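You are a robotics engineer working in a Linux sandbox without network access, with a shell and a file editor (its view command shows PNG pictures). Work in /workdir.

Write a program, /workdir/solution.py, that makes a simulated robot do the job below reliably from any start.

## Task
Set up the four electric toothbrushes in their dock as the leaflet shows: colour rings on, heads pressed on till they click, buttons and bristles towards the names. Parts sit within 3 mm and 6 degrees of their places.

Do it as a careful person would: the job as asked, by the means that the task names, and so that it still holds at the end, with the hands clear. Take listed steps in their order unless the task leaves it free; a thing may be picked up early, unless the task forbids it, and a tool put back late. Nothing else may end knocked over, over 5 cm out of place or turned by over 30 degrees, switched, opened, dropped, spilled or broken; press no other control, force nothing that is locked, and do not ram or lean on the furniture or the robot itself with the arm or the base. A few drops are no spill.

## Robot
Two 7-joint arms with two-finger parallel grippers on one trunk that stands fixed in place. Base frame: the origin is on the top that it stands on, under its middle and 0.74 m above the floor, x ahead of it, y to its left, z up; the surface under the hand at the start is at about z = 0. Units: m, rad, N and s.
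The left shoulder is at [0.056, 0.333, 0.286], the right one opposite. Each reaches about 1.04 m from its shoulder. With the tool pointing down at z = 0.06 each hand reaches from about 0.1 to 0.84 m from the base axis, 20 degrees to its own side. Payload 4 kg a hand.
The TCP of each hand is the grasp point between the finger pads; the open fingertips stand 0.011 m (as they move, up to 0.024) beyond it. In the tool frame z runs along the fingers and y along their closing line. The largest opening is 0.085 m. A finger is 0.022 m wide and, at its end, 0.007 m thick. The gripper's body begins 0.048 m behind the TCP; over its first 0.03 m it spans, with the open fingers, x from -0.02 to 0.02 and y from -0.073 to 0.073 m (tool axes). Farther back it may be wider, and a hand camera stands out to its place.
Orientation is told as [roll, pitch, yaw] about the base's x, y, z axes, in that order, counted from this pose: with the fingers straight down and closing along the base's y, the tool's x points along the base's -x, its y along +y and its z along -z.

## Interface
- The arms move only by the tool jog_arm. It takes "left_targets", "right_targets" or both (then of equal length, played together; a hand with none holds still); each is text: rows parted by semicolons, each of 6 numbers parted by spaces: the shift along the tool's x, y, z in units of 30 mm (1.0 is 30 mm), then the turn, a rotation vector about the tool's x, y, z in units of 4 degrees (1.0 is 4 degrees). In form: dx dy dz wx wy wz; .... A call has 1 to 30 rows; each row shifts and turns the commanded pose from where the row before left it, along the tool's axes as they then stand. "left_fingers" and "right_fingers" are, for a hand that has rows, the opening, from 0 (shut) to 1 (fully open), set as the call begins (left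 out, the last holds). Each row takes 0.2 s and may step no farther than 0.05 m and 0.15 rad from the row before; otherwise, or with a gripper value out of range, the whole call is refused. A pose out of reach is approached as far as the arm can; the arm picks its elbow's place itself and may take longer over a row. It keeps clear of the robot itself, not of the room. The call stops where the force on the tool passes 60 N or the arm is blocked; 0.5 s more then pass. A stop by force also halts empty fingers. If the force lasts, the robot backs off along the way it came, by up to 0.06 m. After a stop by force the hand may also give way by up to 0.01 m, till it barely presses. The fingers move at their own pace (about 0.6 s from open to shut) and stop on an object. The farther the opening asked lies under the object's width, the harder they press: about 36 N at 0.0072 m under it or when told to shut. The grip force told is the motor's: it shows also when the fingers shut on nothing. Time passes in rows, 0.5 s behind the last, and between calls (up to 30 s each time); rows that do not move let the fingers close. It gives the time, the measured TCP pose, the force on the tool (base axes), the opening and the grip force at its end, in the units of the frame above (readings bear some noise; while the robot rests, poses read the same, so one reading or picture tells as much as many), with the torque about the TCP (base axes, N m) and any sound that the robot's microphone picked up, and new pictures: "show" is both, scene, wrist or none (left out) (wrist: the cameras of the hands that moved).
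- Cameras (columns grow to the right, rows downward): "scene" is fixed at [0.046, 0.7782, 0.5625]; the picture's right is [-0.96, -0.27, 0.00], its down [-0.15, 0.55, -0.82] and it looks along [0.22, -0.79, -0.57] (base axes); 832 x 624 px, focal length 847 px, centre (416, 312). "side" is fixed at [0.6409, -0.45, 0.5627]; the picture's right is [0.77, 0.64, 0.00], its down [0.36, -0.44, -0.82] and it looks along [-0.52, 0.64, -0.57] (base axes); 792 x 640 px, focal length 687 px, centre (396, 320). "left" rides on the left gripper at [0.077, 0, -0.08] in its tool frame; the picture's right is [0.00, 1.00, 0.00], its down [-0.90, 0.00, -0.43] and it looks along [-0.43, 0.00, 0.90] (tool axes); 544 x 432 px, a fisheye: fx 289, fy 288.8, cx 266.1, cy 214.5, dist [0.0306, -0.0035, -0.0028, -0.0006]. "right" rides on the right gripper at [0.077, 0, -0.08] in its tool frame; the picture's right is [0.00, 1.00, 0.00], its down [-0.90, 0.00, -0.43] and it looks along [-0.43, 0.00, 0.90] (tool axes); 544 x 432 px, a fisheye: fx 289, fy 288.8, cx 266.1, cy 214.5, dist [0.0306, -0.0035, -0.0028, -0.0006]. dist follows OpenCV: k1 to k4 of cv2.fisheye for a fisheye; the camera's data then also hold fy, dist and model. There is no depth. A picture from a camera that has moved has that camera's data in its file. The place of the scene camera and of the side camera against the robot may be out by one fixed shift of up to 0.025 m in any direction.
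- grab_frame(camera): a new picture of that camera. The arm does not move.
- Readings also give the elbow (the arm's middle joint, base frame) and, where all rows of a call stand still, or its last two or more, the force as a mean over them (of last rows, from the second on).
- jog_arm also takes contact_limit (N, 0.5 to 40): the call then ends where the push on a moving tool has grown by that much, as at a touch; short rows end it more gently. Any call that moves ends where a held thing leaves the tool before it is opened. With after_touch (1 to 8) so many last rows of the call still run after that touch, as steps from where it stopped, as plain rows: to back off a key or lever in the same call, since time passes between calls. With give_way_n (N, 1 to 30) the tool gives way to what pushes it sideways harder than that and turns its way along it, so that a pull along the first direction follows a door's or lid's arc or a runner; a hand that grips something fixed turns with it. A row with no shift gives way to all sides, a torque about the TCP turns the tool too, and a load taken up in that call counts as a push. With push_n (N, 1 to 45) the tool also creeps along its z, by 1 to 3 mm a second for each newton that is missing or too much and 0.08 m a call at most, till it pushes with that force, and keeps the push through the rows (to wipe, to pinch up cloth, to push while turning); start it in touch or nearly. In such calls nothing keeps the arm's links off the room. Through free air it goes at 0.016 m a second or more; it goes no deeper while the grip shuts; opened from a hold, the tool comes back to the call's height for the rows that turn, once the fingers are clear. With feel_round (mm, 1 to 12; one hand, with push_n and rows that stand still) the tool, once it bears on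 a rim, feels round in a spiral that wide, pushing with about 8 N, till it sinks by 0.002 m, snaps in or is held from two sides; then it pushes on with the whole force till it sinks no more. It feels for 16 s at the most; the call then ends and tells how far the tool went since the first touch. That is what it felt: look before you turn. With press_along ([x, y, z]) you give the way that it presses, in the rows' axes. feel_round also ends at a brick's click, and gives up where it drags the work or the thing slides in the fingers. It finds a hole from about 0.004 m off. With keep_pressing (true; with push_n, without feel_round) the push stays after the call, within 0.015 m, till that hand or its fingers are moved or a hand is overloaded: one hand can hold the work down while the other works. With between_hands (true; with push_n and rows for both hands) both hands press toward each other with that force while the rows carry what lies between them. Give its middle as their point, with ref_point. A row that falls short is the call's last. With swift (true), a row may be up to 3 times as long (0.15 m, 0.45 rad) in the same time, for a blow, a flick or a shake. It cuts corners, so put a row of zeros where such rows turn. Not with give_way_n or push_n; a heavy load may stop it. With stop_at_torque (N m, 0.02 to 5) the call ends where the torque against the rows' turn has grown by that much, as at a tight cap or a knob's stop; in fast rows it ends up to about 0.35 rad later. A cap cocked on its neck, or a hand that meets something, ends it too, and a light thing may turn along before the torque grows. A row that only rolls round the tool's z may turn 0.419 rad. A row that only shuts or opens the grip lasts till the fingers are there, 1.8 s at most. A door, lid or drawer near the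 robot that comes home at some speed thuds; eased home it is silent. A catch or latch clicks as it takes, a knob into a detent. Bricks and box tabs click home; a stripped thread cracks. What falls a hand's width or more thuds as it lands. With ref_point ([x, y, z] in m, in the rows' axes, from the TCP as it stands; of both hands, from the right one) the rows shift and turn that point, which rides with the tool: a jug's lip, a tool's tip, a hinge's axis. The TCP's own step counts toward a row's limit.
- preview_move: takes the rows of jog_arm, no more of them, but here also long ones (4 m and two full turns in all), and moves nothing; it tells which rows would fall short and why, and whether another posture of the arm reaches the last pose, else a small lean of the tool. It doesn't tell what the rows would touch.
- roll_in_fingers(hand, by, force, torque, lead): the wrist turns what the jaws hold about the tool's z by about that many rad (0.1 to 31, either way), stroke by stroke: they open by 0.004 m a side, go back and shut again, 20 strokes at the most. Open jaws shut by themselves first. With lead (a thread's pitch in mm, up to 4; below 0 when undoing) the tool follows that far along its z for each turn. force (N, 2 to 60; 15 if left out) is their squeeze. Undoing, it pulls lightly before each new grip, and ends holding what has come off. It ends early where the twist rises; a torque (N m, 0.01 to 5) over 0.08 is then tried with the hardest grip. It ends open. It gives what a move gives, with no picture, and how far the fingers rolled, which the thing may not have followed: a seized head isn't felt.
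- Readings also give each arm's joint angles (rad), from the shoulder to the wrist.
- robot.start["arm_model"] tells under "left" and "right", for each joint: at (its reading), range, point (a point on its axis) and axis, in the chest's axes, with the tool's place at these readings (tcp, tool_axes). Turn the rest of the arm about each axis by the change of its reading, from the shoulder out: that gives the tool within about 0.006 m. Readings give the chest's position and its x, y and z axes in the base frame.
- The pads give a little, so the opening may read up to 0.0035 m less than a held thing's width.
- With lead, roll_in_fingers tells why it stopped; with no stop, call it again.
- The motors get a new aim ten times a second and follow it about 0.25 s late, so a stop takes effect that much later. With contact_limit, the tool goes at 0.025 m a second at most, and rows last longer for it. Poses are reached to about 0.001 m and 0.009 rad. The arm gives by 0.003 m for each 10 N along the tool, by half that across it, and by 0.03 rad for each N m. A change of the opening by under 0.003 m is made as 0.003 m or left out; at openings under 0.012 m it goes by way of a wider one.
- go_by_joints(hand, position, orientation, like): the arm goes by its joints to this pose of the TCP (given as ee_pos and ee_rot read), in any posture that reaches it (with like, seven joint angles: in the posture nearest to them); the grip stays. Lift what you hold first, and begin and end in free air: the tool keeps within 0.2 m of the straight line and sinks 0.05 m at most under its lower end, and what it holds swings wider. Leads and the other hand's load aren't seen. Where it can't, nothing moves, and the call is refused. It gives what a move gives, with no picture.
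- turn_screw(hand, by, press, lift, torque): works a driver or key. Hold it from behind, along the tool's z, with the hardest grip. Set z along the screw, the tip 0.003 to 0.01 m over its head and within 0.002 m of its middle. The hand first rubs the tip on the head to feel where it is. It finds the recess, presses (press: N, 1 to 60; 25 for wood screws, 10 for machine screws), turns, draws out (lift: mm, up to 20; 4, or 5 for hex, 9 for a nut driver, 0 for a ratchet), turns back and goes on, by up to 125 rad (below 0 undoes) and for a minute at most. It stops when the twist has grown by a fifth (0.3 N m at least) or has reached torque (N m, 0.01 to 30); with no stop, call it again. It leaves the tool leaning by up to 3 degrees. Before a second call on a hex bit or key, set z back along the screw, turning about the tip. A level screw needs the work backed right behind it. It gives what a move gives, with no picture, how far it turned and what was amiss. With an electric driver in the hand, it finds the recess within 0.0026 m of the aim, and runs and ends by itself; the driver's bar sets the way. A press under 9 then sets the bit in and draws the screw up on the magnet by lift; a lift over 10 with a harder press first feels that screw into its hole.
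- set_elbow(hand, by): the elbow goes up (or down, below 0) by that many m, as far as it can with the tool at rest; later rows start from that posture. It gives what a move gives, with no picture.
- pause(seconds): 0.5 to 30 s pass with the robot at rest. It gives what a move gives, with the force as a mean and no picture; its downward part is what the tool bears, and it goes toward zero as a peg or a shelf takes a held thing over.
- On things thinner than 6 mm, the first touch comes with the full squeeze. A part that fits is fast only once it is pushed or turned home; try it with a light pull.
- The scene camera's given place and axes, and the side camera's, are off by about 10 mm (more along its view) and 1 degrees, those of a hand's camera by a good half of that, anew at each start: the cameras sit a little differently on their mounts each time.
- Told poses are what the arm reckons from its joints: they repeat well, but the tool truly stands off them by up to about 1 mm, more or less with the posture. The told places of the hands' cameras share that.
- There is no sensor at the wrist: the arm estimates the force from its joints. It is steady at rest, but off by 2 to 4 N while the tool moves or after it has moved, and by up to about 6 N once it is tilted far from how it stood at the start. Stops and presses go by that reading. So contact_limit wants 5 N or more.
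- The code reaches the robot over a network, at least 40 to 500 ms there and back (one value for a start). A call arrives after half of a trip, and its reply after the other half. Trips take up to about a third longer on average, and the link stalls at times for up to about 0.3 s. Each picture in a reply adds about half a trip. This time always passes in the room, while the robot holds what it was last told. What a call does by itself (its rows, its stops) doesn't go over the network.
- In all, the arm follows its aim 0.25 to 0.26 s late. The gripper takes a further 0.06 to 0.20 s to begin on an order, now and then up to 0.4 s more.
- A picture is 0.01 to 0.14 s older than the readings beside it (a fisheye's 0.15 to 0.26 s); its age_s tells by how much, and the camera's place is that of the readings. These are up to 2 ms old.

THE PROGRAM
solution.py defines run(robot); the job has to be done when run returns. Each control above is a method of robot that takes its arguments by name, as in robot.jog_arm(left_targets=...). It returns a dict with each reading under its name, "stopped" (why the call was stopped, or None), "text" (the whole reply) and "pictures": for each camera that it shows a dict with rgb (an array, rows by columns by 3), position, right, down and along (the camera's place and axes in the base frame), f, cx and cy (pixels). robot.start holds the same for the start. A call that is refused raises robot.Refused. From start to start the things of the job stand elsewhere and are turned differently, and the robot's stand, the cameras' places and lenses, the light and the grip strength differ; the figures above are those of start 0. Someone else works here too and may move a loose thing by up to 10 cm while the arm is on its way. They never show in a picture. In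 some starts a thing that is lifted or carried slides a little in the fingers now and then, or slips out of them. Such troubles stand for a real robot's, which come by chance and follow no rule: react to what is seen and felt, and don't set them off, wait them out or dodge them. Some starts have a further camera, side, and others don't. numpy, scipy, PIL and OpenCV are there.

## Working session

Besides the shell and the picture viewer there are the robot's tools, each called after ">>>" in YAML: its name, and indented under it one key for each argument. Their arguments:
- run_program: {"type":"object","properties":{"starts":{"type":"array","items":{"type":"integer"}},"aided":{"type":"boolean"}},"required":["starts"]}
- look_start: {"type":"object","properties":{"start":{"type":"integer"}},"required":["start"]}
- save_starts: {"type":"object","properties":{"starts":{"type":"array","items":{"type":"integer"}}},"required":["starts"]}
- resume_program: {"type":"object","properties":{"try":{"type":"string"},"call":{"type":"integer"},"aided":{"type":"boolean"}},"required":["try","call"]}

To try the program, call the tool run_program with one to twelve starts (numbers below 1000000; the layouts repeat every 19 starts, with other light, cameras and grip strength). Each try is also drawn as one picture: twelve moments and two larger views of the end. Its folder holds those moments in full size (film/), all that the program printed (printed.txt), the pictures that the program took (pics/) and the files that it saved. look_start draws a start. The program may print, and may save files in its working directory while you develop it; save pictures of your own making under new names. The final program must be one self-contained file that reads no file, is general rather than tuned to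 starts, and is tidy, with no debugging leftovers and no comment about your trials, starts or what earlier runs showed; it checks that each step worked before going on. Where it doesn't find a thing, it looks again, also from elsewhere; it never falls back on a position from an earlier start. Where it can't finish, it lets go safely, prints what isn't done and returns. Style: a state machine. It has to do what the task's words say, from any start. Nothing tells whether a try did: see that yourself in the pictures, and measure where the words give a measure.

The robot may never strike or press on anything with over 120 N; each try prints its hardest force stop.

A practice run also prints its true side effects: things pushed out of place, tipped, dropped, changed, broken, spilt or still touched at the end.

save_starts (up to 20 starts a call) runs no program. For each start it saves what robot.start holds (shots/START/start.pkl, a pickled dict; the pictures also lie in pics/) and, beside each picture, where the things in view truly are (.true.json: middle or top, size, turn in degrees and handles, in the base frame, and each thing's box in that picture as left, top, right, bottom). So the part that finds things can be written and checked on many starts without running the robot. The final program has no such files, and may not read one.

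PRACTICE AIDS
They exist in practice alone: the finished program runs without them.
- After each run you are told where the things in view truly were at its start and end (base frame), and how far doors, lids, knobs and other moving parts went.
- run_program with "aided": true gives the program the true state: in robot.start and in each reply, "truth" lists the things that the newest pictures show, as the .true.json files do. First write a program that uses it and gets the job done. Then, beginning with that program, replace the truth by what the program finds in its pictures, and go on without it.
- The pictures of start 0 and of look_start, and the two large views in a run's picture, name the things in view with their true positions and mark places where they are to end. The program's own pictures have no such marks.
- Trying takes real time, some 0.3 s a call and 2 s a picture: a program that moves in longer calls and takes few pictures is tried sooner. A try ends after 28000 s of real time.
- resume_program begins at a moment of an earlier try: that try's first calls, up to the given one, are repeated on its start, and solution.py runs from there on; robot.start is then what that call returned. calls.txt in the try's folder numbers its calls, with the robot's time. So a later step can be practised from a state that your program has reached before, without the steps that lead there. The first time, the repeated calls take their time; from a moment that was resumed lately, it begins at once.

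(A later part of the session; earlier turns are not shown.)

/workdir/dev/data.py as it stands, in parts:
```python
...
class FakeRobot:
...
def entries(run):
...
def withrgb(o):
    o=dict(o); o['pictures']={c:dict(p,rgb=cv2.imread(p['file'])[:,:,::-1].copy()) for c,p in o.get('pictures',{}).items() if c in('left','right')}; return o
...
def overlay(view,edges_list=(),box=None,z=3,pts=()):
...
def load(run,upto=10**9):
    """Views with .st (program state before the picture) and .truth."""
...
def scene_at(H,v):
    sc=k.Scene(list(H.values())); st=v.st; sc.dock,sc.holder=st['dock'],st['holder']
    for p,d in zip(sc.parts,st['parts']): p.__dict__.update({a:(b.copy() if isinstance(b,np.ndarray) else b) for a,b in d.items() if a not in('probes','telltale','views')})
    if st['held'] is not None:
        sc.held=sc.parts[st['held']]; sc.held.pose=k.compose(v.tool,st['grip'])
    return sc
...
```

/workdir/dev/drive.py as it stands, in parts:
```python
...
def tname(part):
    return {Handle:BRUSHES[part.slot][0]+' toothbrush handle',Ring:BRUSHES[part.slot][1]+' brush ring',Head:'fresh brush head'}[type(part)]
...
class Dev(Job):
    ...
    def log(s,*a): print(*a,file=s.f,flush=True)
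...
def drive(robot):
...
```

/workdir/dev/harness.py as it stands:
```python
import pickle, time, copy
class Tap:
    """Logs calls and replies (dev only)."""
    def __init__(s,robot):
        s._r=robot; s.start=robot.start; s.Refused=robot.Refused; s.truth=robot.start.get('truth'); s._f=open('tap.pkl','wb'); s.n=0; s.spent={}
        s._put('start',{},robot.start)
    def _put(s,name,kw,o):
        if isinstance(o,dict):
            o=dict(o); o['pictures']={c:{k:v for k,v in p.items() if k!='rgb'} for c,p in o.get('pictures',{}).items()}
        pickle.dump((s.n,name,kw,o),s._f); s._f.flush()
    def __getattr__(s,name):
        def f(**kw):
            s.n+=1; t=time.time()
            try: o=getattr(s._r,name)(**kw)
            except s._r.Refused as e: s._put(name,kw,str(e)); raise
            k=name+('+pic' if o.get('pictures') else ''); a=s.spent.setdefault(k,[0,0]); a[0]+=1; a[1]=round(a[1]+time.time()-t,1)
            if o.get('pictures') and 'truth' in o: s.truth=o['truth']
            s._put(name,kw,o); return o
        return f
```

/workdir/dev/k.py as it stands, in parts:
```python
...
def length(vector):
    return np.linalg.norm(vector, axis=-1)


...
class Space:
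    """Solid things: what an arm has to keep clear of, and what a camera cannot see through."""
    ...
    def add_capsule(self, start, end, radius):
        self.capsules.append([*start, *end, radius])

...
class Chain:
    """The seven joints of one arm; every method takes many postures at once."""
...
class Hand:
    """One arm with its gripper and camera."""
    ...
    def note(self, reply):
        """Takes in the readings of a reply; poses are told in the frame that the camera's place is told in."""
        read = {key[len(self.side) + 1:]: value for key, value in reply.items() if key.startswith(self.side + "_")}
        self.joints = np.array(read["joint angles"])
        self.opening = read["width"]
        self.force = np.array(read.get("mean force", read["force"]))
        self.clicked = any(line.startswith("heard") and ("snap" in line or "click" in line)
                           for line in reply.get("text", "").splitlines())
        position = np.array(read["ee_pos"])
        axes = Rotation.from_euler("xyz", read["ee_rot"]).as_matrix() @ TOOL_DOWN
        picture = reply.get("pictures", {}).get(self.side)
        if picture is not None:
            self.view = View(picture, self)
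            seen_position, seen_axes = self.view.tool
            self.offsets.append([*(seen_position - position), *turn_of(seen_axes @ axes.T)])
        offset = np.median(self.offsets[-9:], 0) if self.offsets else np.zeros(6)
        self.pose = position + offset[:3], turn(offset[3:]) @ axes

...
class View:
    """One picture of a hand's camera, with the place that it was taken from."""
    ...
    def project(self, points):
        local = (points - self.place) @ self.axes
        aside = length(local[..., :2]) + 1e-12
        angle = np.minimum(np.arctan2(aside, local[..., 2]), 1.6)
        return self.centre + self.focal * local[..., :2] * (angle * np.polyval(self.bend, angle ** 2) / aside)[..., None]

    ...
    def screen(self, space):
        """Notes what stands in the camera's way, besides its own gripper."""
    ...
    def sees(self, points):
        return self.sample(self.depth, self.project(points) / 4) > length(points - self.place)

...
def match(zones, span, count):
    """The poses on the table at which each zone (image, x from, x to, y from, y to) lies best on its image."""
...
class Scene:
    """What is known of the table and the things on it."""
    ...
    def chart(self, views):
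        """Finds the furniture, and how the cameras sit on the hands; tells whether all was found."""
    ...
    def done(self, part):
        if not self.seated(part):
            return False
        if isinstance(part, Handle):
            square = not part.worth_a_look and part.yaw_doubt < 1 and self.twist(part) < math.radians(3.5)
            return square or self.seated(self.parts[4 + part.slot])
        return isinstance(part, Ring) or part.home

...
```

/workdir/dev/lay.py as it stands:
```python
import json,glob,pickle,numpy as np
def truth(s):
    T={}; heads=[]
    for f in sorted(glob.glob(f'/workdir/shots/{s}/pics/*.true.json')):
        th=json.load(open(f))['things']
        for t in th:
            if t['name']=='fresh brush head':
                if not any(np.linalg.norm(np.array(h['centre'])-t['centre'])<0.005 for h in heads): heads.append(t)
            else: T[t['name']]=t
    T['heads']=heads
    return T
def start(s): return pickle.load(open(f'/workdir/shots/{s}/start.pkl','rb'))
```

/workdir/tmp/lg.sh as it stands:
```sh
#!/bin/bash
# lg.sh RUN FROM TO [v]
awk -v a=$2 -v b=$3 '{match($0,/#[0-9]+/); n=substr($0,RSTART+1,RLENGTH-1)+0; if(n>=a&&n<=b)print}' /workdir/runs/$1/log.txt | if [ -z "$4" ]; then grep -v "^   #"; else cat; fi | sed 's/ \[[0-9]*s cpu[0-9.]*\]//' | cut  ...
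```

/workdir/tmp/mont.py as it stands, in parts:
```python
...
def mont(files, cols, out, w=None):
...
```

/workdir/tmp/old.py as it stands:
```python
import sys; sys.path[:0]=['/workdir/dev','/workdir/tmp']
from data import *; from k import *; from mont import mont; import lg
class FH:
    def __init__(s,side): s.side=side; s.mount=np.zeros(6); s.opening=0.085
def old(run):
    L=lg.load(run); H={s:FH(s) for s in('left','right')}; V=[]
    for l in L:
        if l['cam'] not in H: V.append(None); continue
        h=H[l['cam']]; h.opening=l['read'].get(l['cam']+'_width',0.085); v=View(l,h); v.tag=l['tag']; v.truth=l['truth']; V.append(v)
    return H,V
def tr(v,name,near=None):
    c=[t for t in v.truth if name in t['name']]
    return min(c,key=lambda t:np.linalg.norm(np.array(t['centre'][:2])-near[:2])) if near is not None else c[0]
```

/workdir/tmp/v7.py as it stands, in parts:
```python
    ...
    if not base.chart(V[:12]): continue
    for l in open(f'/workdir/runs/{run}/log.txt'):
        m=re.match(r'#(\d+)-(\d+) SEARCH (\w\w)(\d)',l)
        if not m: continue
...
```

>>> run_program:
  starts: [64,65,66,67,68,69]
  aided: true

```text
start 64: the program ran to its end; ended at 689 s after 274 calls; force stops 0; side effects: none; picture: runs/017_start64/film.png
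truly, at the start (base frame, m): toothbrush dock middle [0.249, 0.211, 0.017], turned 10.0 degrees; black toothbrush handle middle [0.16, 0.37, 0.085], turned -59.0 degrees; red brush ring middle [0.314, 0.053, 0.004], turned -110.0 degrees; white toothbrush handle middle [0.298, 0.354, 0.085], turned -130.0 degrees; purple brush ring middle [0.146, -0.171, 0.004], turned -13.0 degrees; pink toothbrush handle middle [0.226, 0.376, 0.085], turned -74.0 degrees; yellow brush ring middle [0.207, 0.033, 0.004], turned 12.0 degrees; green toothbrush handle middle [0.182, 0.315, 0.085], turned -111.0 degrees; blue brush ring middle [0.254, 0.094, 0.004], turned 63.0 degrees; fresh brush head middle [0.25, -0.068, 0.05], turned -87.0 degrees; fresh brush head middle [0.252, -0.108, 0.05], turned -87.0 degrees; fresh brush head middle [0.254, -0.147, 0.05], turned -87.0 degrees; fresh brush head middle [0.256, -0.187, 0.05], turned -87.0 degrees; brush head holder middle [0.255, -0.127, 0.014], turned -87.0 degrees; leaflet middle [0.558, 0.15, 0.133], turned -94.0 degrees
truly, at the end (base frame, m): toothbrush dock middle [0.249, 0.211, 0.017], turned 10.0 degrees; black toothbrush handle middle [0.16, 0.37, 0.085], turned -59.0 degrees; red brush ring middle [0.159, 0.099, 0.008], turned 74.0 degrees; white toothbrush handle middle [0.25, 0.102, 0.019], turned 45.0 degrees; purple brush ring middle [0.175, 0.096, 0.004], turned -55.0 degrees; pink toothbrush handle middle [0.277, 0.224, 0.105], turned -103.0 degrees; yellow brush ring middle [0.2, 0.038, 0.004], turned 15.0 degrees; green toothbrush handle middle [0.336, 0.234, 0.105], turned -102.0 degrees; blue brush ring middle [0.256, 0.093, 0.004], turned 65.0 degrees; fresh brush head middle [0.247, 0.048, 0.007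], turned 125.0 degrees; fresh brush head middle [0.352, 0.118, 0.007], turned -154.0 degrees; fresh brush head middle [0.247, 0.131, 0.007], turned -119.0 degrees; fresh brush head middle [0.426, 0.228, 0.007], turned 64.0 degrees; brush head holder middle [0.255, -0.128, 0.014], turned -87.0 degrees; leaflet middle [0.558, 0.15, 0.133], turned -94.0 degrees
#32 Trouble in GRASP: the black handle is not plain to see
#245 Trouble in GRASP: the yellow ring is not plain to see
620s cpu 68 calls 274

start 65: the program ran to its end; ended at 677 s after 271 calls; force stops 0; side effects: none; picture: runs/017_start65/film.png
truly, at the start (base frame, m): toothbrush dock middle [0.291, -0.187, 0.017], turned 28.0 degrees; black toothbrush handle middle [0.04, -0.111, 0.085], turned -4.0 degrees; red brush ring middle [0.466, -0.577, 0.004], turned 125.0 degrees; white toothbrush handle middle [0.246, -0.042, 0.085], turned -98.0 degrees; purple brush ring middle [0.544, -0.46, 0.004], turned 135.0 degrees; pink toothbrush handle middle [0.116, -0.257, 0.085], turned -44.0 degrees; yellow brush ring middle [0.597, -0.529, 0.004], turned 76.0 degrees; green toothbrush handle middle [0.104, -0.051, 0.085], turned -77.0 degrees; blue brush ring middle [0.403, -0.594, 0.004], turned 172.0 degrees; fresh brush head middle [0.506, -0.214, 0.05], turned -51.0 degrees; fresh brush head middle [0.531, -0.245, 0.05], turned -51.0 degrees; fresh brush head middle [0.556, -0.276, 0.05], turned -51.0 degrees; fresh brush head middle [0.582, -0.307, 0.05], turned -51.0 degrees; leaflet middle [0.547, 0.003, 0.133], turned -47.0 degrees; brush head holder middle [0.545, -0.259, 0.014], turned -51.0 degrees
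truly, at the end (base frame, m): toothbrush dock middle [0.291, -0.187, 0.017], turned 28.0 degrees; black toothbrush handle middle [0.214, -0.211, 0.106], turned 53.0 degrees; red brush ring middle [0.376, -0.465, 0.004], turned 99.0 degrees; white toothbrush handle middle [0.282, -0.275, 0.011], turned 126.0 degrees; purple brush ring middle [0.383, -0.288, 0.004], turned -71.0 degrees; pink toothbrush handle middle [0.314, -0.166, 0.105], turned -31.0 degrees; yellow brush ring middle [0.553, -0.476, 0.004], turned 77.0 degrees; green toothbrush handle middle [0.366, -0.138, 0.105], turned -49.0 degrees; blue brush ring middle [0.403, -0.594, 0.004], turned 172.0 degrees; fresh brush head middle [0.26, -0.195, 0.037], turned 37.0 degrees; fresh brush head middle [0.39, -0.209, 0.018], turned -93.0 degrees; fresh brush head middle [0.504, -0.135, 0.007], turned -153.0 degrees; fresh brush head middle [0.121, -0.109, 0.007], turned -7.0 degrees; brush head holder middle [0.545, -0.259, 0.014], turned -50.0 degrees; leaflet middle [0.547, 0.003, 0.133], turned -47.0 degrees
truly, parts that move: ninth socket switch turns from -7 (shut) to 7 (open) degrees: -7 at the start, -7 to -7 on the way, -7 at the end
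598s cpu 55 calls 271

start 66: the program ran to its end; ended at 619 s after 294 calls; force stops 0; side effects: none; picture: runs/017_start66/film.png
truly, at the start (base frame, m): toothbrush dock middle [0.318, -0.093, 0.017], turned 30.0 degrees; black toothbrush handle middle [0.114, 0.137, 0.085], turned -86.0 degrees; red brush ring middle [0.163, -0.258, 0.004], turned 88.0 degrees; white toothbrush handle middle [0.328, 0.15, 0.085], turned -119.0 degrees; purple brush ring middle [0.224, 0.109, 0.004], turned 168.0 degrees; pink toothbrush handle middle [0.107, 0.082, 0.085], turned -26.0 degrees; yellow brush ring middle [0.4, -0.225, 0.004], turned 132.0 degrees; green toothbrush handle middle [0.224, 0.205, 0.085], turned -106.0 degrees; blue brush ring middle [0.352, -0.308, 0.004], turned -89.0 degrees; fresh brush head middle [0.288, -0.241, 0.05], turned -89.0 degrees; fresh brush head middle [0.289, -0.281, 0.05], turned -89.0 degrees; fresh brush head middle [0.289, -0.321, 0.05], turned -89.0 degrees; fresh brush head middle [0.29, -0.361, 0.05], turned -89.0 degrees; leaflet middle [0.582, -0.132, 0.133], turned -86.0 degrees; brush head holder middle [0.291, -0.301, 0.014], turned -89.0 degrees; snake plant middle [0.645, -0.59, 0.25], turned -90.0 degrees
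truly, at the end (base frame, m): toothbrush dock middle [0.318, -0.093, 0.017], turned 30.0 degrees; black toothbrush handle middle [0.236, -0.13, 0.105], turned 7.0 degrees; red brush ring middle [0.264, -0.126, 0.024], turned 73.0 degrees; white toothbrush handle middle [0.286, 0.021, 0.011], turned 150.0 degrees; purple brush ring middle [0.315, -0.14, 0.024], turned 143.0 degrees; pink toothbrush handle middle [0.34, -0.072, 0.105], turned 39.0 degrees; yellow brush ring middle [0.356, -0.133, 0.004], turned -68.0 degrees; green toothbrush handle middle [0.392, -0.042, 0.105], turned -31.0 degrees; blue brush ring middle [0.352, -0.308, 0.004], turned -89.0 degrees; fresh brush head middle [0.271, -0.139, 0.03], turned -155.0 degrees; fresh brush head middle [0.362, -0.148, 0.008], turned -47.0 degrees; fresh brush head middle [0.347, -0.034, 0.058], turned -117.0 degrees; fresh brush head middle [0.228, -0.184, 0.007], turned -116.0 degrees; brush head holder middle [0.291, -0.301, 0.014], turned -89.0 degrees; leaflet middle [0.582, -0.132, 0.133], turned -86.0 degrees
572s cpu 59 calls 294

start 67: the program ran to its end; ended at 657 s after 269 calls; force stops 0; side effects: none; picture: runs/017_start67/film.png
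truly, at the start (base frame, m): toothbrush dock middle [0.208, 0.109, 0.017], turned -88.0 degrees; black toothbrush handle middle [0.299, 0.362, 0.085], turned -45.0 degrees; red brush ring middle [0.056, 0.175, 0.004], turned -2.0 degrees; white toothbrush handle middle [0.255, 0.288, 0.085], turned -83.0 degrees; purple brush ring middle [0.305, 0.156, 0.004], turned -179.0 degrees; pink toothbrush handle middle [0.153, 0.313, 0.085], turned -69.0 degrees; yellow brush ring middle [0.104, -0.033, 0.004], turned 176.0 degrees; green toothbrush handle middle [0.135, 0.397, 0.085], turned -112.0 degrees; blue brush ring middle [0.111, 0.102, 0.004], turned 69.0 degrees; fresh brush head middle [0.258, -0.068, 0.05], turned -98.0 degrees; fresh brush head middle [0.252, -0.107, 0.05], turned -98.0 degrees; fresh brush head middle [0.247, -0.147, 0.05], turned -98.0 degrees; fresh brush head middle [0.241, -0.186, 0.05], turned -98.0 degrees; leaflet middle [0.486, 0.12, 0.133], turned -78.0 degrees; brush head holder middle [0.252, -0.127, 0.014], turned -98.0 degrees; snake plant middle [0.595, -0.44, 0.25], turned -90.0 degrees
truly, at the end (base frame, m): toothbrush dock middle [0.208, 0.109, 0.017], turned -88.0 degrees; black toothbrush handle middle [0.213, 0.199, 0.105], turned -13.0 degrees; red brush ring middle [0.362, 0.214, 0.008], turned -89.0 degrees; white toothbrush handle middle [0.215, 0.14, 0.105], turned -96.0 degrees; purple brush ring middle [0.164, 0.118, 0.024], turned -153.0 degrees; pink toothbrush handle middle [0.217, 0.08, 0.105], turned -81.0 degrees; yellow brush ring middle [0.104, -0.033, 0.004], turned 176.0 degrees; green toothbrush handle middle [0.271, 0.122, 0.012], turned 11.0 degrees; blue brush ring middle [0.111, 0.102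, 0.004], turned 69.0 degrees; fresh brush head middle [0.284, -0.006, 0.007], turned 27.0 degrees; fresh brush head middle [0.252, -0.035, 0.007], turned 104.0 degrees; fresh brush head middle [0.261, 0.304, 0.007], turned 117.0 degrees; fresh brush head middle [0.362, 0.159, 0.007], turned -168.0 degrees; leaflet middle [0.486, 0.12, 0.133], turned -78.0 degrees; brush head holder middle [0.251, -0.127, 0.014], turned -98.0 degrees
#241 Trouble in GRASP: the yellow ring is not plain to see
582s cpu 54 calls 269

start 68: the program ran to its end; ended at 614 s after 287 calls; force stops 0; side effects: none; picture: runs/017_start68/film.png
truly, at the start (base frame, m): toothbrush dock middle [0.216, 0.009, 0.017], turned 136.0 degrees; black toothbrush handle middle [0.076, 0.214, 0.085], turned -106.0 degrees; red brush ring middle [0.07, -0.182, 0.004], turned 9.0 degrees; white toothbrush handle middle [0.282, 0.181, 0.085], turned -136.0 degrees; purple brush ring middle [0.295, -0.149, 0.004], turned -130.0 degrees; pink toothbrush handle middle [0.198, 0.206, 0.085], turned -65.0 degrees; yellow brush ring middle [0.297, -0.401, 0.004], turned 67.0 degrees; green toothbrush handle middle [0.276, 0.257, 0.085], turned -108.0 degrees; blue brush ring middle [0.321, -0.339, 0.004], turned -176.0 degrees; fresh brush head middle [0.201, -0.157, 0.05], turned -95.0 degrees; fresh brush head middle [0.198, -0.197, 0.05], turned -95.0 degrees; fresh brush head middle [0.195, -0.237, 0.05], turned -95.0 degrees; fresh brush head middle [0.191, -0.277, 0.05], turned -95.0 degrees; leaflet middle [0.49, 0.077, 0.133], turned -91.0 degrees; snake plant middle [0.595, -0.54, 0.25], turned -90.0 degrees; tenth socket switch middle [0.759, -0.435, 0.287], turned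 to 7.0 degrees (shut -7.0, open 7.0)
truly, at the end (base frame, m): toothbrush dock middle [0.216, 0.009, 0.017], turned 136.0 degrees; black toothbrush handle middle [0.274, -0.059, 0.105], turned -90.0 degrees; red brush ring middle [0.28, -0.124, 0.004], turned -7.0 degrees; white toothbrush handle middle [0.124, -0.101, 0.012], turned 96.0 degrees; purple brush ring middle [0.309, -0.113, 0.008], turned 111.0 degrees; pink toothbrush handle middle [0.189, 0.025, 0.105], turned -52.0 degrees; yellow brush ring middle [0.247, 0.149, 0.004], turned 115.0 degrees; green toothbrush handle middle [0.146, 0.067, 0.105], turned 177.0 degrees; blue brush ring middle [0.321, -0.339, 0.004], turned -176.0 degrees; fresh brush head middle [0.216, -0.072, 0.018], turned -133.0 degrees; fresh brush head middle [0.121, 0.01, 0.019], turned -66.0 degrees; fresh brush head middle [0.294, -0.216, 0.007], turned 145.0 degrees; fresh brush head middle [0.169, -0.028, 0.018], turned 68.0 degrees; brush head holder middle [0.199, -0.217, 0.014], turned -95.0 degrees
truly, parts that move: tenth socket switch turns from -7 (shut) to 7 (open) degrees: 7 at the start, 7 to 7 on the way, 7 at the end; ninth socket switch turns from -7 (shut) to 7 (open) degrees: -7 at the start, -7 to -7 on the way, -7 at the end
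572s cpu 58 calls 287

start 69: the program ran to its end; ended at 741 s after 299 calls; force stops 0; side effects: none; picture: runs/017_start69/film.png
truly, at the start (base frame, m): toothbrush dock middle [0.377, -0.141, 0.017], turned 125.0 degrees; black toothbrush handle middle [0.159, 0.051, 0.085], turned -32.0 degrees; red brush ring middle [0.294, -0.238, 0.004], turned -66.0 degrees; white toothbrush handle middle [0.232, -0.048, 0.085], turned -92.0 degrees; purple brush ring middle [0.201, -0.097, 0.004], turned 84.0 degrees; pink toothbrush handle middle [0.174, -0.161, 0.085], turned 7.0 degrees; yellow brush ring middle [0.198, -0.307, 0.004], turned -37.0 degrees; green toothbrush handle middle [0.111, -0.039, 0.085], turned -27.0 degrees; blue brush ring middle [0.574, -0.304, 0.004], turned 88.0 degrees; fresh brush head middle [0.356, -0.412, 0.05], turned -15.0 degrees; fresh brush head middle [0.395, -0.423, 0.05], turned -15.0 degrees; fresh brush head middle [0.433, -0.433, 0.05], turned -15.0 degrees; fresh brush head middle [0.472, -0.444, 0.05], turned -15.0 degrees; leaflet middle [0.55, -0.043, 0.133], turned -44.0 degrees; brush head holder middle [0.415, -0.426, 0.014], turned -15.0 degrees
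truly, at the end (base frame, m): toothbrush dock middle [0.377, -0.141, 0.017], turned 125.0 degrees; black toothbrush handle middle [0.346, -0.325, 0.012], turned 151.0 degrees; red brush ring middle [0.347, -0.261, 0.008], turned -127.0 degrees; white toothbrush handle middle [0.387, -0.17, 0.105], turned -131.0 degrees; purple brush ring middle [0.308, -0.142, 0.004], turned 110.0 degrees; pink toothbrush handle middle [0.354, -0.121, 0.105], turned -3.0 degrees; yellow brush ring middle [0.326, -0.106, 0.024], turned -173.0 degrees; green toothbrush handle middle [0.319, -0.072, 0.105], turned -52.0 degrees; blue brush ring middle [0.574, -0.304, 0.004], turned 88.0 degrees; fresh brush head middle [0.378, -0.24, 0.038], turned 3.0 degrees; fresh brush head middle [0.411, -0.313, 0.007], turned -7.0 degrees; fresh brush head middle [0.416, -0.362, 0.007], turned 112.0 degrees; fresh brush head middle [0.393, -0.038, 0.007], turned 46.0 degrees; brush head holder middle [0.414, -0.426, 0.014], turned -15.0 degrees; leaflet middle [0.55, -0.043, 0.133], turned -44.0 degrees
657s cpu 70 calls 299
```

```bash
cd /workdir/runs; grep -h "SEARCH" 017_*/log.txt | sed "s/{'name': //; s/'size': \[[^]]*\], //; s/, 'foot_top_z.*//; s/'//g" | cut -c1-120; ../tmp/lg.sh 017_start64 20 33 v;  ../tmp/lg.sh 017_start64 236 246 v; ../tmp/lg.sh 017_start67 232 242 v
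```

```text
#114-121 SEARCH He0 fresh brush head, centre: [0.247, 0.048, 0.007], yaw: 125.0, tilt: 90
#136-145 SEARCH Ri0 red brush ring, centre: [0.159, 0.099, 0.008], yaw: 74.0, tilt: 95
#160-170 SEARCH He1 fresh brush head, centre: [0.218, 0.144, 0.02], yaw: 135.0, tilt: 112
#188-195 SEARCH Ri1 purple brush ring, centre: [0.175, 0.096, 0.004], yaw: -55.0, tilt: 180
#210-217 SEARCH He2 fresh brush head, centre: [0.352, 0.118, 0.007], yaw: -154.0, tilt: 90
#232-239 SEARCH He3 fresh brush head, centre: [0.426, 0.228, 0.007], yaw: 64.0, tilt: 90
#267-274 SEARCH Ha1 white toothbrush handle, centre: [0.25, 0.102, 0.019], yaw: 45.0, tilt: 86
#105-112 SEARCH He0 fresh brush head, centre: [0.121, -0.109, 0.007], yaw: -7.0, tilt: 90
#128-135 SEARCH Ri0 red brush ring, centre: [0.376, -0.465, 0.004], yaw: 99.0, tilt: 0
#150-157 SEARCH He1 fresh brush head, centre: [0.268, -0.198, 0.037], yaw: -5.0, tilt: 93
#172-179 SEARCH Ri1 purple brush ring, centre: [0.383, -0.288, 0.004], yaw: -71.0, tilt: 180
#194-201 SEARCH He2 fresh brush head, centre: [0.389, -0.204, 0.018], yaw: -117.0, tilt: 72
#216-223 SEARCH He3 fresh brush head, centre: [0.504, -0.135, 0.007], yaw: -153.0, tilt: 93
#238-245 SEARCH Ri2 yellow brush ring, centre: [0.553, -0.476, 0.004], yaw: 77.0, tilt: 0
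#262-271 SEARCH Ha1 white toothbrush handle, centre: [0.282, -0.275, 0.011], yaw: 126.0, tilt: 91
#106-114 SEARCH He0 fresh brush head, centre: [0.228, -0.184, 0.007], yaw: -116.0, tilt: 90
#133-140 SEARCH Ri0 red brush ring, centre: [0.264, -0.126, 0.024], yaw: 73.0, tilt: 0
#155-164 SEARCH He1 fresh brush head, centre: [0.271, -0.139, 0.03], yaw: -155.0, tilt: 82
#183-191 SEARCH Ri1 purple brush ring, centre: [0.315, -0.14, 0.024], yaw: 143.0, tilt: 0
#206-219 SEARCH He2 None
#235-245 SEARCH He3 fresh brush head, centre: [0.36, -0.145, 0.007], yaw: -46.0, tilt: 93
#261-270 SEARCH Ri2 yellow brush ring, centre: [0.356, -0.133, 0.004], yaw: -68.0, tilt: 0
#285-294 SEARCH Ha1 white toothbrush handle, centre: [0.286, 0.021, 0.011], yaw: 150.0, tilt: 91
#104-112 SEARCH He0 fresh brush head, centre: [0.261, 0.304, 0.007], yaw: 117.0, tilt: 90
#130-140 SEARCH Ri0 red brush ring, centre: [0.266, 0.197, 0.008], yaw: -172.0, tilt: 95
#158-165 SEARCH He1 fresh brush head, centre: [0.272, 0.143, 0.007], yaw: 2.0, tilt: 93
#181-191 SEARCH Ri1 purple brush ring, centre: [0.164, 0.118, 0.024], yaw: -153.0, tilt: 0
#206-213 SEARCH He2 fresh brush head, centre: [0.255, -0.033, 0.008], yaw: 103.0, tilt: 85
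#228-236 SEARCH He3 fresh brush head, centre: [0.284, -0.006, 0.007], yaw: 27.0, tilt: 86
#261-269 SEARCH Ha3 green toothbrush handle, centre: [0.271, 0.122, 0.012], yaw: 11.0, tilt: 91
#107-114 SEARCH He0 fresh brush head, centre: [0.216, -0.072, 0.018], yaw: -133.0, tilt: 71
#129-138 SEARCH Ri0 red brush ring, centre: [0.281, -0.123, 0.004], yaw: -11.0, tilt: 180
#153-160 SEARCH He1 fresh brush head, centre: [0.294, -0.216, 0.007], yaw: 145.0, tilt: 90
#175-182 SEARCH Ri1 purple brush ring, centre: [0.309, -0.113, 0.008], yaw: 111.0, tilt: 95
#198-210 SEARCH He2 fresh brush head, centre: [0.123, 0.009, 0.018], yaw: -68.0, tilt: 104
#225-236 SEARCH He3 fresh brush head, centre: [0.196, -0.006, 0.027], yaw: -49.0, tilt: 93
#253-261 SEARCH Ri2 yellow brush ring, centre: [0.247, 0.149, 0.004], yaw: 115.0, tilt: 0
#278-287 SEARCH Ha1 white toothbrush handle, centre: [0.124, -0.101, 0.012], yaw: 96.0, tilt: 91
#106-114 SEARCH He0 fresh brush head, centre: [0.422, -0.313, 0.007], yaw: -17.0, tilt: 93
#132-141 SEARCH Ri0 red brush ring, centre: [0.347, -0.261, 0.008], yaw: -127.0, tilt: 95
#157-170 SEARCH He1 None
#185-193 SEARCH Ri1 purple brush ring, centre: [0.308, -0.142, 0.004], yaw: 110.0, tilt: 180
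#211-218 SEARCH He2 fresh brush head, centre: [0.411, -0.313, 0.007], yaw: -7.0, tilt: 93
#235-243 SEARCH He3 fresh brush head, centre: [0.416, -0.362, 0.007], yaw: 112.0, tilt: 90
#262-273 SEARCH Ri2 yellow brush ring, centre: [0.326, -0.106, 0.024], yaw: -173.0, tilt: 0
#288-299 SEARCH Ha0 black toothbrush handle, centre: [0.346, -0.325, 0.012], yaw: 151.0, tilt: 91
#23-23 CHOOSE Ha0 left cost 7.0 pitch 60 rise 0.21 aside False
   #30 measure Ha0 True (1,3,-0,-1°) d8.6
   #32 measure Ha0 False (1,3,-0,-1°) d8.6
#23-32 GRASP Ha0 TROUBLE the black handle is not plain to see
#32-34 RECOVER Ha0 
#239-239 CHOOSE Ri2 left cost 0.8 pitch 15 rise 0.21 aside True
   #243 measure Ri2 True (5,-3,-0) d0.0
   #245 measure Ri2 False (5,-3,-0) d0.0
#239-245 GRASP Ri2 TROUBLE the yellow ring is not plain to see
#245-247 RECOVER Ri2 
#236-236 CHOOSE Ri2 left cost 1.7 pitch 15 rise 0.21 aside True
   #239 measure Ri2 True (1,-1,0) d0.0
   #241 measure Ri2 False (1,-1,0) d0.0
#236-241 GRASP Ri2 TROUBLE the yellow ring is not plain to see
#241-243 RECOVER Ri2 
```

```bash
cd /workdir/tmp; export OPENBLAS_NUM_THREADS=1; cat x3.py; python x3.py 017_start64 0 30 32 && cp a.png a1.png; python x3.py 017_start64 6 243 245 && cp a.png a2.png; python x3.py 017_start67 6 239 241 && cp a.png a3.png; python mont.py a.png 1 0 a1.png a2.png a3.png
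```

```text
"""overlay of the measured handle: x3.py RUN part n..."""
from old import *
run=sys.argv[1]; i=int(sys.argv[2]); ns=list(map(int,sys.argv[3:])); H,V=load(run,max(ns)+12); ims=[]
for j,v in enumerate(V):
    if v.n in ns:
        sc=scene_at(H,v); p=sc.parts[i]; f=sc.fit(p,[v],0.004); print(v.n,f.count,f.shown,f.change*1000)
        c=v.project(p.pose[0]+0.12*p.pose[1][:,2]).astype(int); box=(max(c[0]-60,0),max(c[1]-60,0),c[0]+60,c[1]+60)
        im=overlay(v,f.edges,box,3); cv2.putText(im,str(v.n),(5,15),0,0.5,(0,255,255),1); ims.append(cv2.resize(im,(360,360)))
mont(ims,4,'/workdir/tmp/a.png')
30 93 123 [5.39350465e-02 2.84117602e+00 4.35366488e-02 8.63583267e-01
 1.13814695e+00 6.09781597e-07]
32 36 127 [ 1.80586517e+00 -4.06484451e-01 -2.27686580e-02 -2.58963329e-01
  1.35663761e-01  5.04679487e-07]
243 14 62 [-8.20600534e-01  2.24013212e+00  1.59448431e-02  9.09199107e-03
 -1.70438312e-02 -3.40741633e-09]
245 21 77 [ 3.18103640e-01  2.07472364e+00 -1.94297393e-02 -3.73131031e-02
  3.94582602e-03  2.22918702e-09]
239 52 62 [ 5.16831609e-01  2.43636353e-02 -2.58711349e-02 -2.12230971e-02
 -2.01801065e-02 -4.13768938e-09]
241 19 62 [-1.09116019e-01 -9.69793985e-02 -9.80811671e-03  8.62063937e-03
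  1.57832413e-02  2.00351716e-09]Traceback (most recent call last):
  File "/workdir/tmp/x3.py", line 8, in <module>
    im=overlay(v,f.edges,box,3); cv2.putText(im,str(v.n),(5,15),0,0.5,(0,255,255),1); ims.append(cv2.resize(im,(360,360)))
  File "/workdir/dev/data.py", line 40, in overlay
    x0,y0,x1,y1=box; im=cv2.resize(view.rgb[y0:y1,x0:x1,::-1],None,fx=z,fy=z,interpolation=cv2.INTER_CUBIC)
                        ~~~~~~~~~~^^^^^^^^^^^^^^^^^^^^^^^^^^^^^^^^^^^^^^^^^^^^^^^^^^^^^^^^^^^^^^^^^^^^^^^^^
cv2.error: OpenCV(4.12.0) /io/opencv/modules/imgproc/src/resize.cpp:4208: error: (-215:Assertion failed) !ssize.empty() in function 'resize'

[ WARN:0@0.013] global loadsave.cpp:275 findDecoder imread_('a2.png'): can't open/read file: check file path/integrity
Traceback (most recent call last):
  File "/workdir/tmp/mont.py", line 12, in <module>
    mont(sys.argv[4:],int(sys.argv[2]),sys.argv[1],int(sys.argv[3]) or None)
    ~~~~^^^^^^^^^^^^^^^^^^^^^^^^^^^^^^^^^^^^^^^^^^^^^^^^^^^^^^^^^^^^^^^^^^^^
  File "/workdir/tmp/mont.py", line 5, in mont
    H=max(i.shape[0] for i in ims); W=max(i.shape[1] for i in ims)
  File "/workdir/tmp/mont.py", line 5, in <genexpr>
    H=max(i.shape[0] for i in ims); W=max(i.shape[1] for i in ims)
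          ^^^^^^^
AttributeError: 'NoneType' object has no attribute 'shape'
```

```bash
cd /workdir/tmp; export OPENBLAS_NUM_THREADS=1; cat > x3.py <<'E'
"""overlay of measured parts: x3.py RUN:part:n ..."""
from old import *
ims=[]; cache={}
for arg in sys.argv[1:]:
    run,i,n=arg.split(':'); i,n=int(i),int(n)
    if run not in cache: cache={run:load(run)}
    H,V=cache[run]
    for v in V:
        if v.n==n:
            sc=scene_at(H,v); p=sc.parts[i]; f=sc.fit(p,[v],0.004); print(v.n,f.count,f.shown,(f.change*1000).round(1))
            c=v.project(p.middle).clip(30,400).astype(int); w=int(np.clip((0.02 if 4<=i<8 else 0.09)*289/length(v.place-p.middle),20,110)); box=(max(c[0]-w,0),max(c[1]-w,0),c[0]+w,c[1]+w)
            z=max(2,round(150/w)); im=np.vstack([overlay(v,[],box,z),overlay(v,f.edges,box,z)]); cv2.putText(im,str(v.n),(5,15),0,0.5,(0,255,255),1); ims.append(cv2.resize(im,(260,520)))
mont(ims,6,'/workdir/tmp/a.png')
E
python x3.py 017_start64:0:30 017_start64:0:32 017_start64:6:243 017_start64:6:245 017_start67:6:239 017_start67:6:241
```

```text
30 93 123 [0.1 2.8 0.  0.9 1.1 0. ]
32 36 127 [ 1.8 -0.4 -0.  -0.3  0.1  0. ]
243 14 62 [-0.8  2.2  0.   0.  -0.  -0. ]
245 21 77 [ 0.3  2.1 -0.  -0.   0.   0. ]
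239 52 62 [ 0.5  0.  -0.  -0.  -0.  -0. ]
241 19 62 [-0.1 -0.1 -0.   0.   0.   0. ]
```

View /workdir/tmp/a.png

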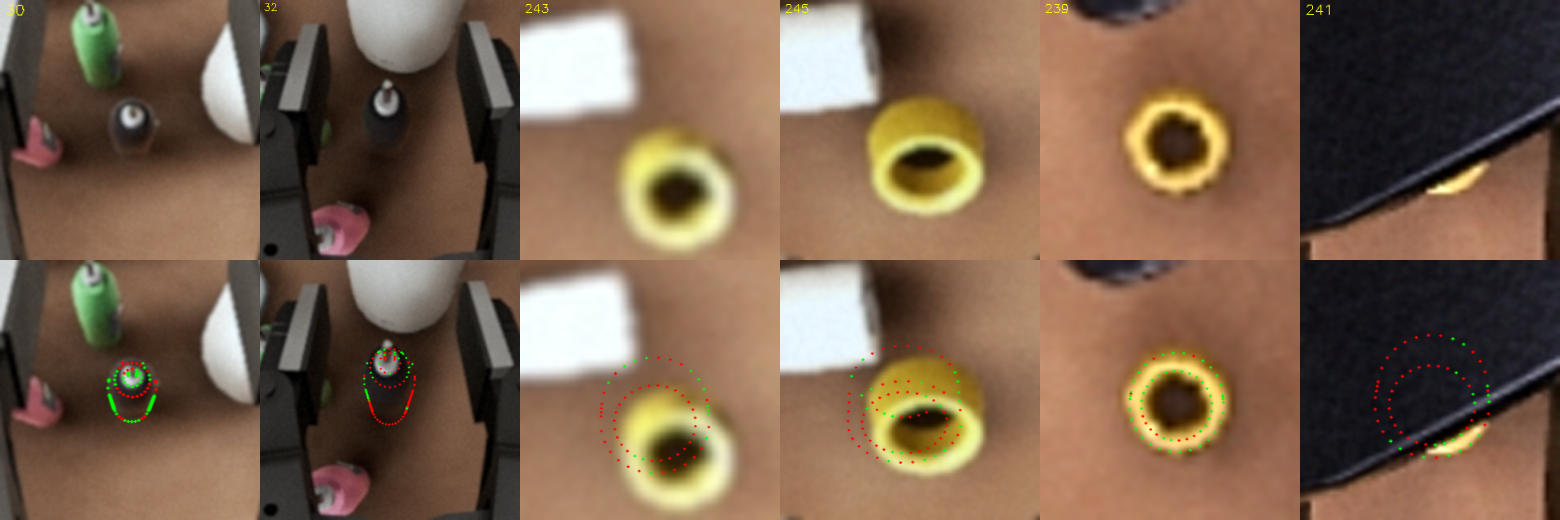

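```bash
cd /workdir/tmp; export OPENBLAS_NUM_THREADS=1; cat > y2.py <<'E'
"""collect search episodes with the truth of the sought part -> ep_RUN.pkl"""
from old import *
import drive,re,ast
for run in sys.argv[1:]:
    H,V=load(run); base=Scene(list(H.values())); mounts={s:h.mount for s,h in H.items()}
    for h in H.values(): h.mount=np.zeros(3),np.eye(3)
    if not base.chart(V[:12]): continue
    out=[]; done=[]
    for l in open(f'/workdir/runs/{run}/log.txt'):
        m=re.match(r'#(\d+)-(\d+) SEARCH (\w\w)(\d)',l)
        if not m: continue
        a,b=int(m[1]),int(m[2]); i={'Ha':0,'Ri':4,'He':8}[m[3]]+int(m[4]); W=[v for v in V if a<v.n<=b][:4]
        if not W: continue
        p=base.parts[i]; T=[t for v in W for t in v.truth if t['name']==drive.tname(p)]
        if i>=8:
            if run[:3]=='017':
                g=ast.literal_eval(l[l.index('{'):]) if '{' in l else None; T=[g] if g else []
            else: T=[t for t in T if t['tilt']>5] or []
        if not T: continue
        t=T[-1]; key=(i,tuple(np.round(np.array(t['centre'])/0.03)))
        if key in done: continue
        done.append(key)
        out.append(dict(run=run,a=a,i=i,t=t,table=base.table,screens=base.screens,st=W[0].st,
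            views=[dict(n=v.n,side=v.hand.side,w=v.opening,mount=v.hand.mount,pic=v.reply['pictures'][v.hand.side],robot=v.robot,truth=v.truth,tint=v.hand.table_tint) for v in W]))
    pickle.dump(out,open(f'ep_{run}.pkl','wb')); print(run,len(out),flush=True)
E
python y2.py $(cd ../runs; ls -d 013_start[12] 014_start4[01237] 015_start45 016_start{45,51,53,54,56,60,62} 017_*) 2>&1 | tail -30 | tr '\n' ';'
cat > ep.py <<'E'
from old import *
import drive
np.set_printoptions(precision=1,suppress=True,linewidth=200)
def episodes(pat='*'):
    for f in sorted(glob.glob(f'/workdir/tmp/ep_{pat}.pkl')):
        for e in pickle.load(open(f,'rb')): e['tag']=f"{e['run'][1:3]}.{e['run'].split('start')[1]}#{e['a']}"; yield e
def build(e):
    W=[]
    for d in e['views']:
        h=FH(d['side']); h.opening=d['w']; h.mount=d['mount']; h.table_tint=d['tint']; h.chain=CH[d['side']]; h.rest=np.array([0.3,-0.4,0,0.4,0,1.6,0])*h.chain.signs*([-1 if d['side']=='left' else 1]+[1]*6); h.resting=True; h.joints=h.rest
        v=View(d['pic'],h); v.n=d['n']; v.truth=d['truth']; v.st=e['st']; v.arms=Space()
        for l in d['robot']: v.arms.add_capsule(*l)
        v.screen(Space(v.arms,e['screens'])); W.append(v)
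    r=FakeRobot(); r.start=withrgb(entries(e['run'])[0][3]) if e['run'] not in ST else ST[e['run']]; ST[e['run']]=r.start
    HH={s:Hand(r,s) for s in('left','right')}
    for h in HH.values(): h.joints=h.rest; h.resting=True
    sc=scene_at(HH,W[0]); sc.table,sc.screens,sc.room=e['table'],e['screens'],Space(); sc.held=None
    return sc,sc.parts[e['i']],W
ST={}
import lay
_s=lay.start(0); CH={s:Chain(_s,s) for s in('left','right')}
def crop(v,c,half,size=200):
    q=v.project(np.array(c)); d=length(v.place-c); w=max(int(half*289/d),8); x,y=np.clip(q,0,v.size-1).astype(int); im=cv2.copyMakeBorder(v.rgb[:,:,::-1],w,w,w,w,0)[y:y+2*w,x:x+2*w]
    im=cv2.resize(im,(size,size),interpolation=cv2.INTER_CUBIC); return im,(lambda P:((v.project(P)-[x-w,y-w]+0.5)*size/(2*w)-0.5))
E
cat > y3.py <<'E'
from ep import *
lo,hi=int(sys.argv[1]),int(sys.argv[2]); ims=[]
for e in episodes():
    if lo<=e['i']<hi and (e['t']['tilt']>5 or e['t']['centre'][2]>0.01):
        sc,p,W=build(e); c=np.array(e['t']['centre']); W=[v for v in W if v.sees(c[None])[0]]
        if not W: continue
        v=min(W,key=lambda v:length(v.place-c)); im,_=crop(v,c,0.06); cv2.putText(im,e['tag']+f" t{e['t']['tilt']}",(3,14),0,0.45,(0,255,255),1); ims.append(im)
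mont(ims,8,'a.png')
E
python y3.py 8 12
```

```text
013_start1 3;013_start2 1;014_start40 4;014_start41 3;014_start42 3;014_start43 1;014_start47 12;015_start45 4;016_start45 8;016_start51 4;016_start53 3;016_start54 6;016_start56 3;016_start60 6;016_start62 6;017_start64 7;017_start65 8;017_start66 7;017_start67 7;017_start68 8;017_start69 7;
```

View /workdir/tmp/a.png

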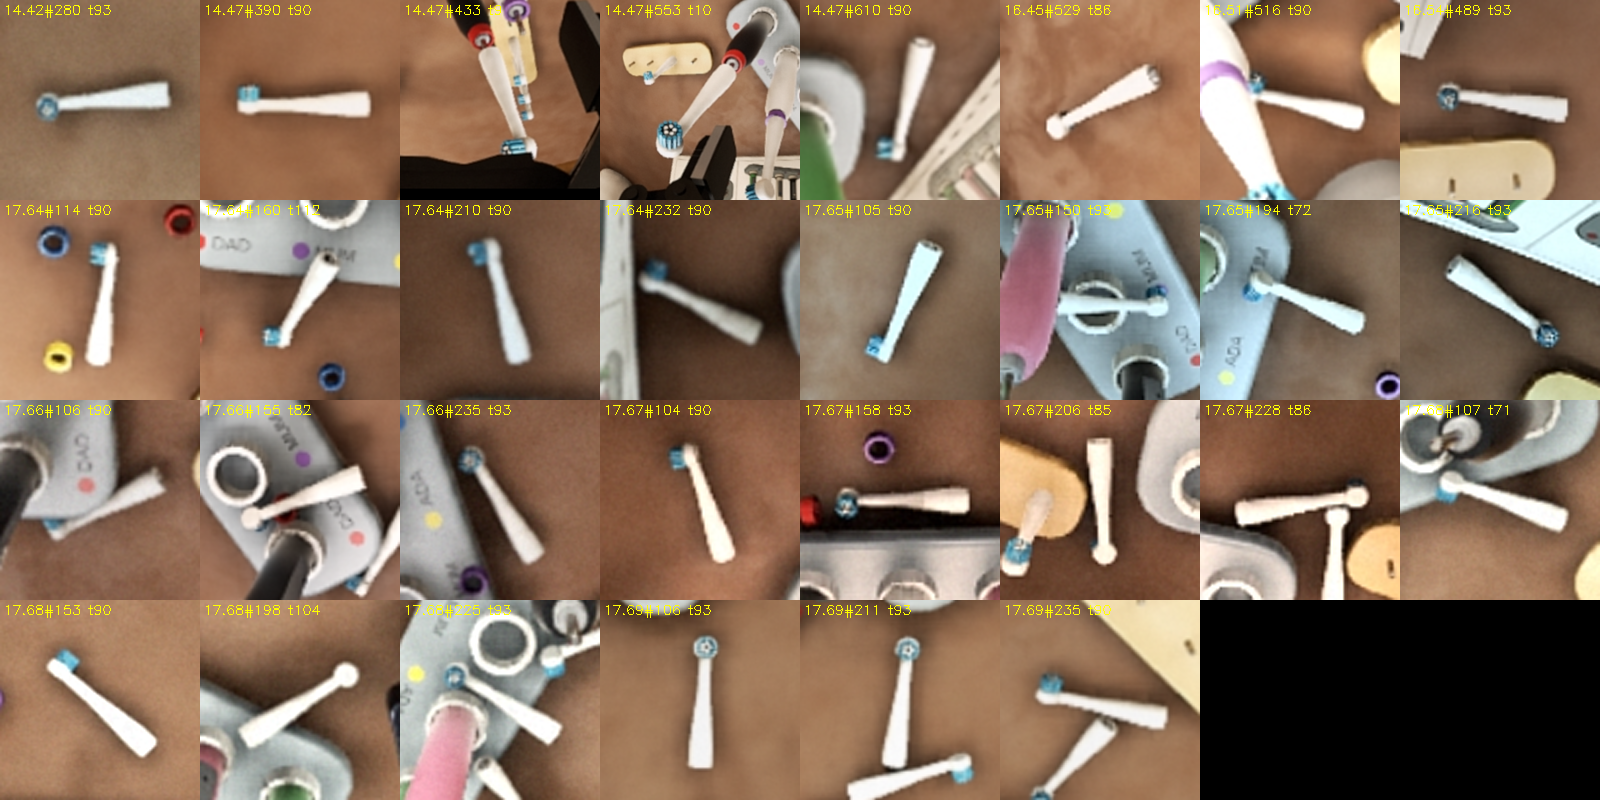

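```bash
ls /workdir/tmp/ep_*.pkl | wc -l
```

```text
21
```

```bash
cd /workdir/tmp; export OPENBLAS_NUM_THREADS=1; sed -i 's/im,_=crop(v,c,0.06)/im,_=crop(v,c,[0.12,0.03,0.06][e["i"]\/\/4],[200,130,200][e["i"]\/\/4])/; s/mont(ims,8,.a.png.)/mont(ims,12 if lo==4 else 8,sys.argv[3])/' y3.py; sed -i "s/(e\['t'\]\['tilt'\]>5 or e\['t'\]\['centre'\]\[2\]>0.01)/(5<e['t']['tilt']<170 or 0.01<e['t']['centre'][2]<0.05)/" y3.py; python y3.py 0 4 a1.png && python y3.py 4 8 a2.png && python -c "
import cv2,numpy as np
a,b=cv2.imread('a1.png'),cv2.imread('a2.png'); w=max(a.shape[1],b.shape[1])
cv2.imwrite('a.png',np.vstack([np.pad(x,((0,0),(0,w-x.shape[1]),(0,0))) for x in(a,b)]))"
```

```text
(no output)
```

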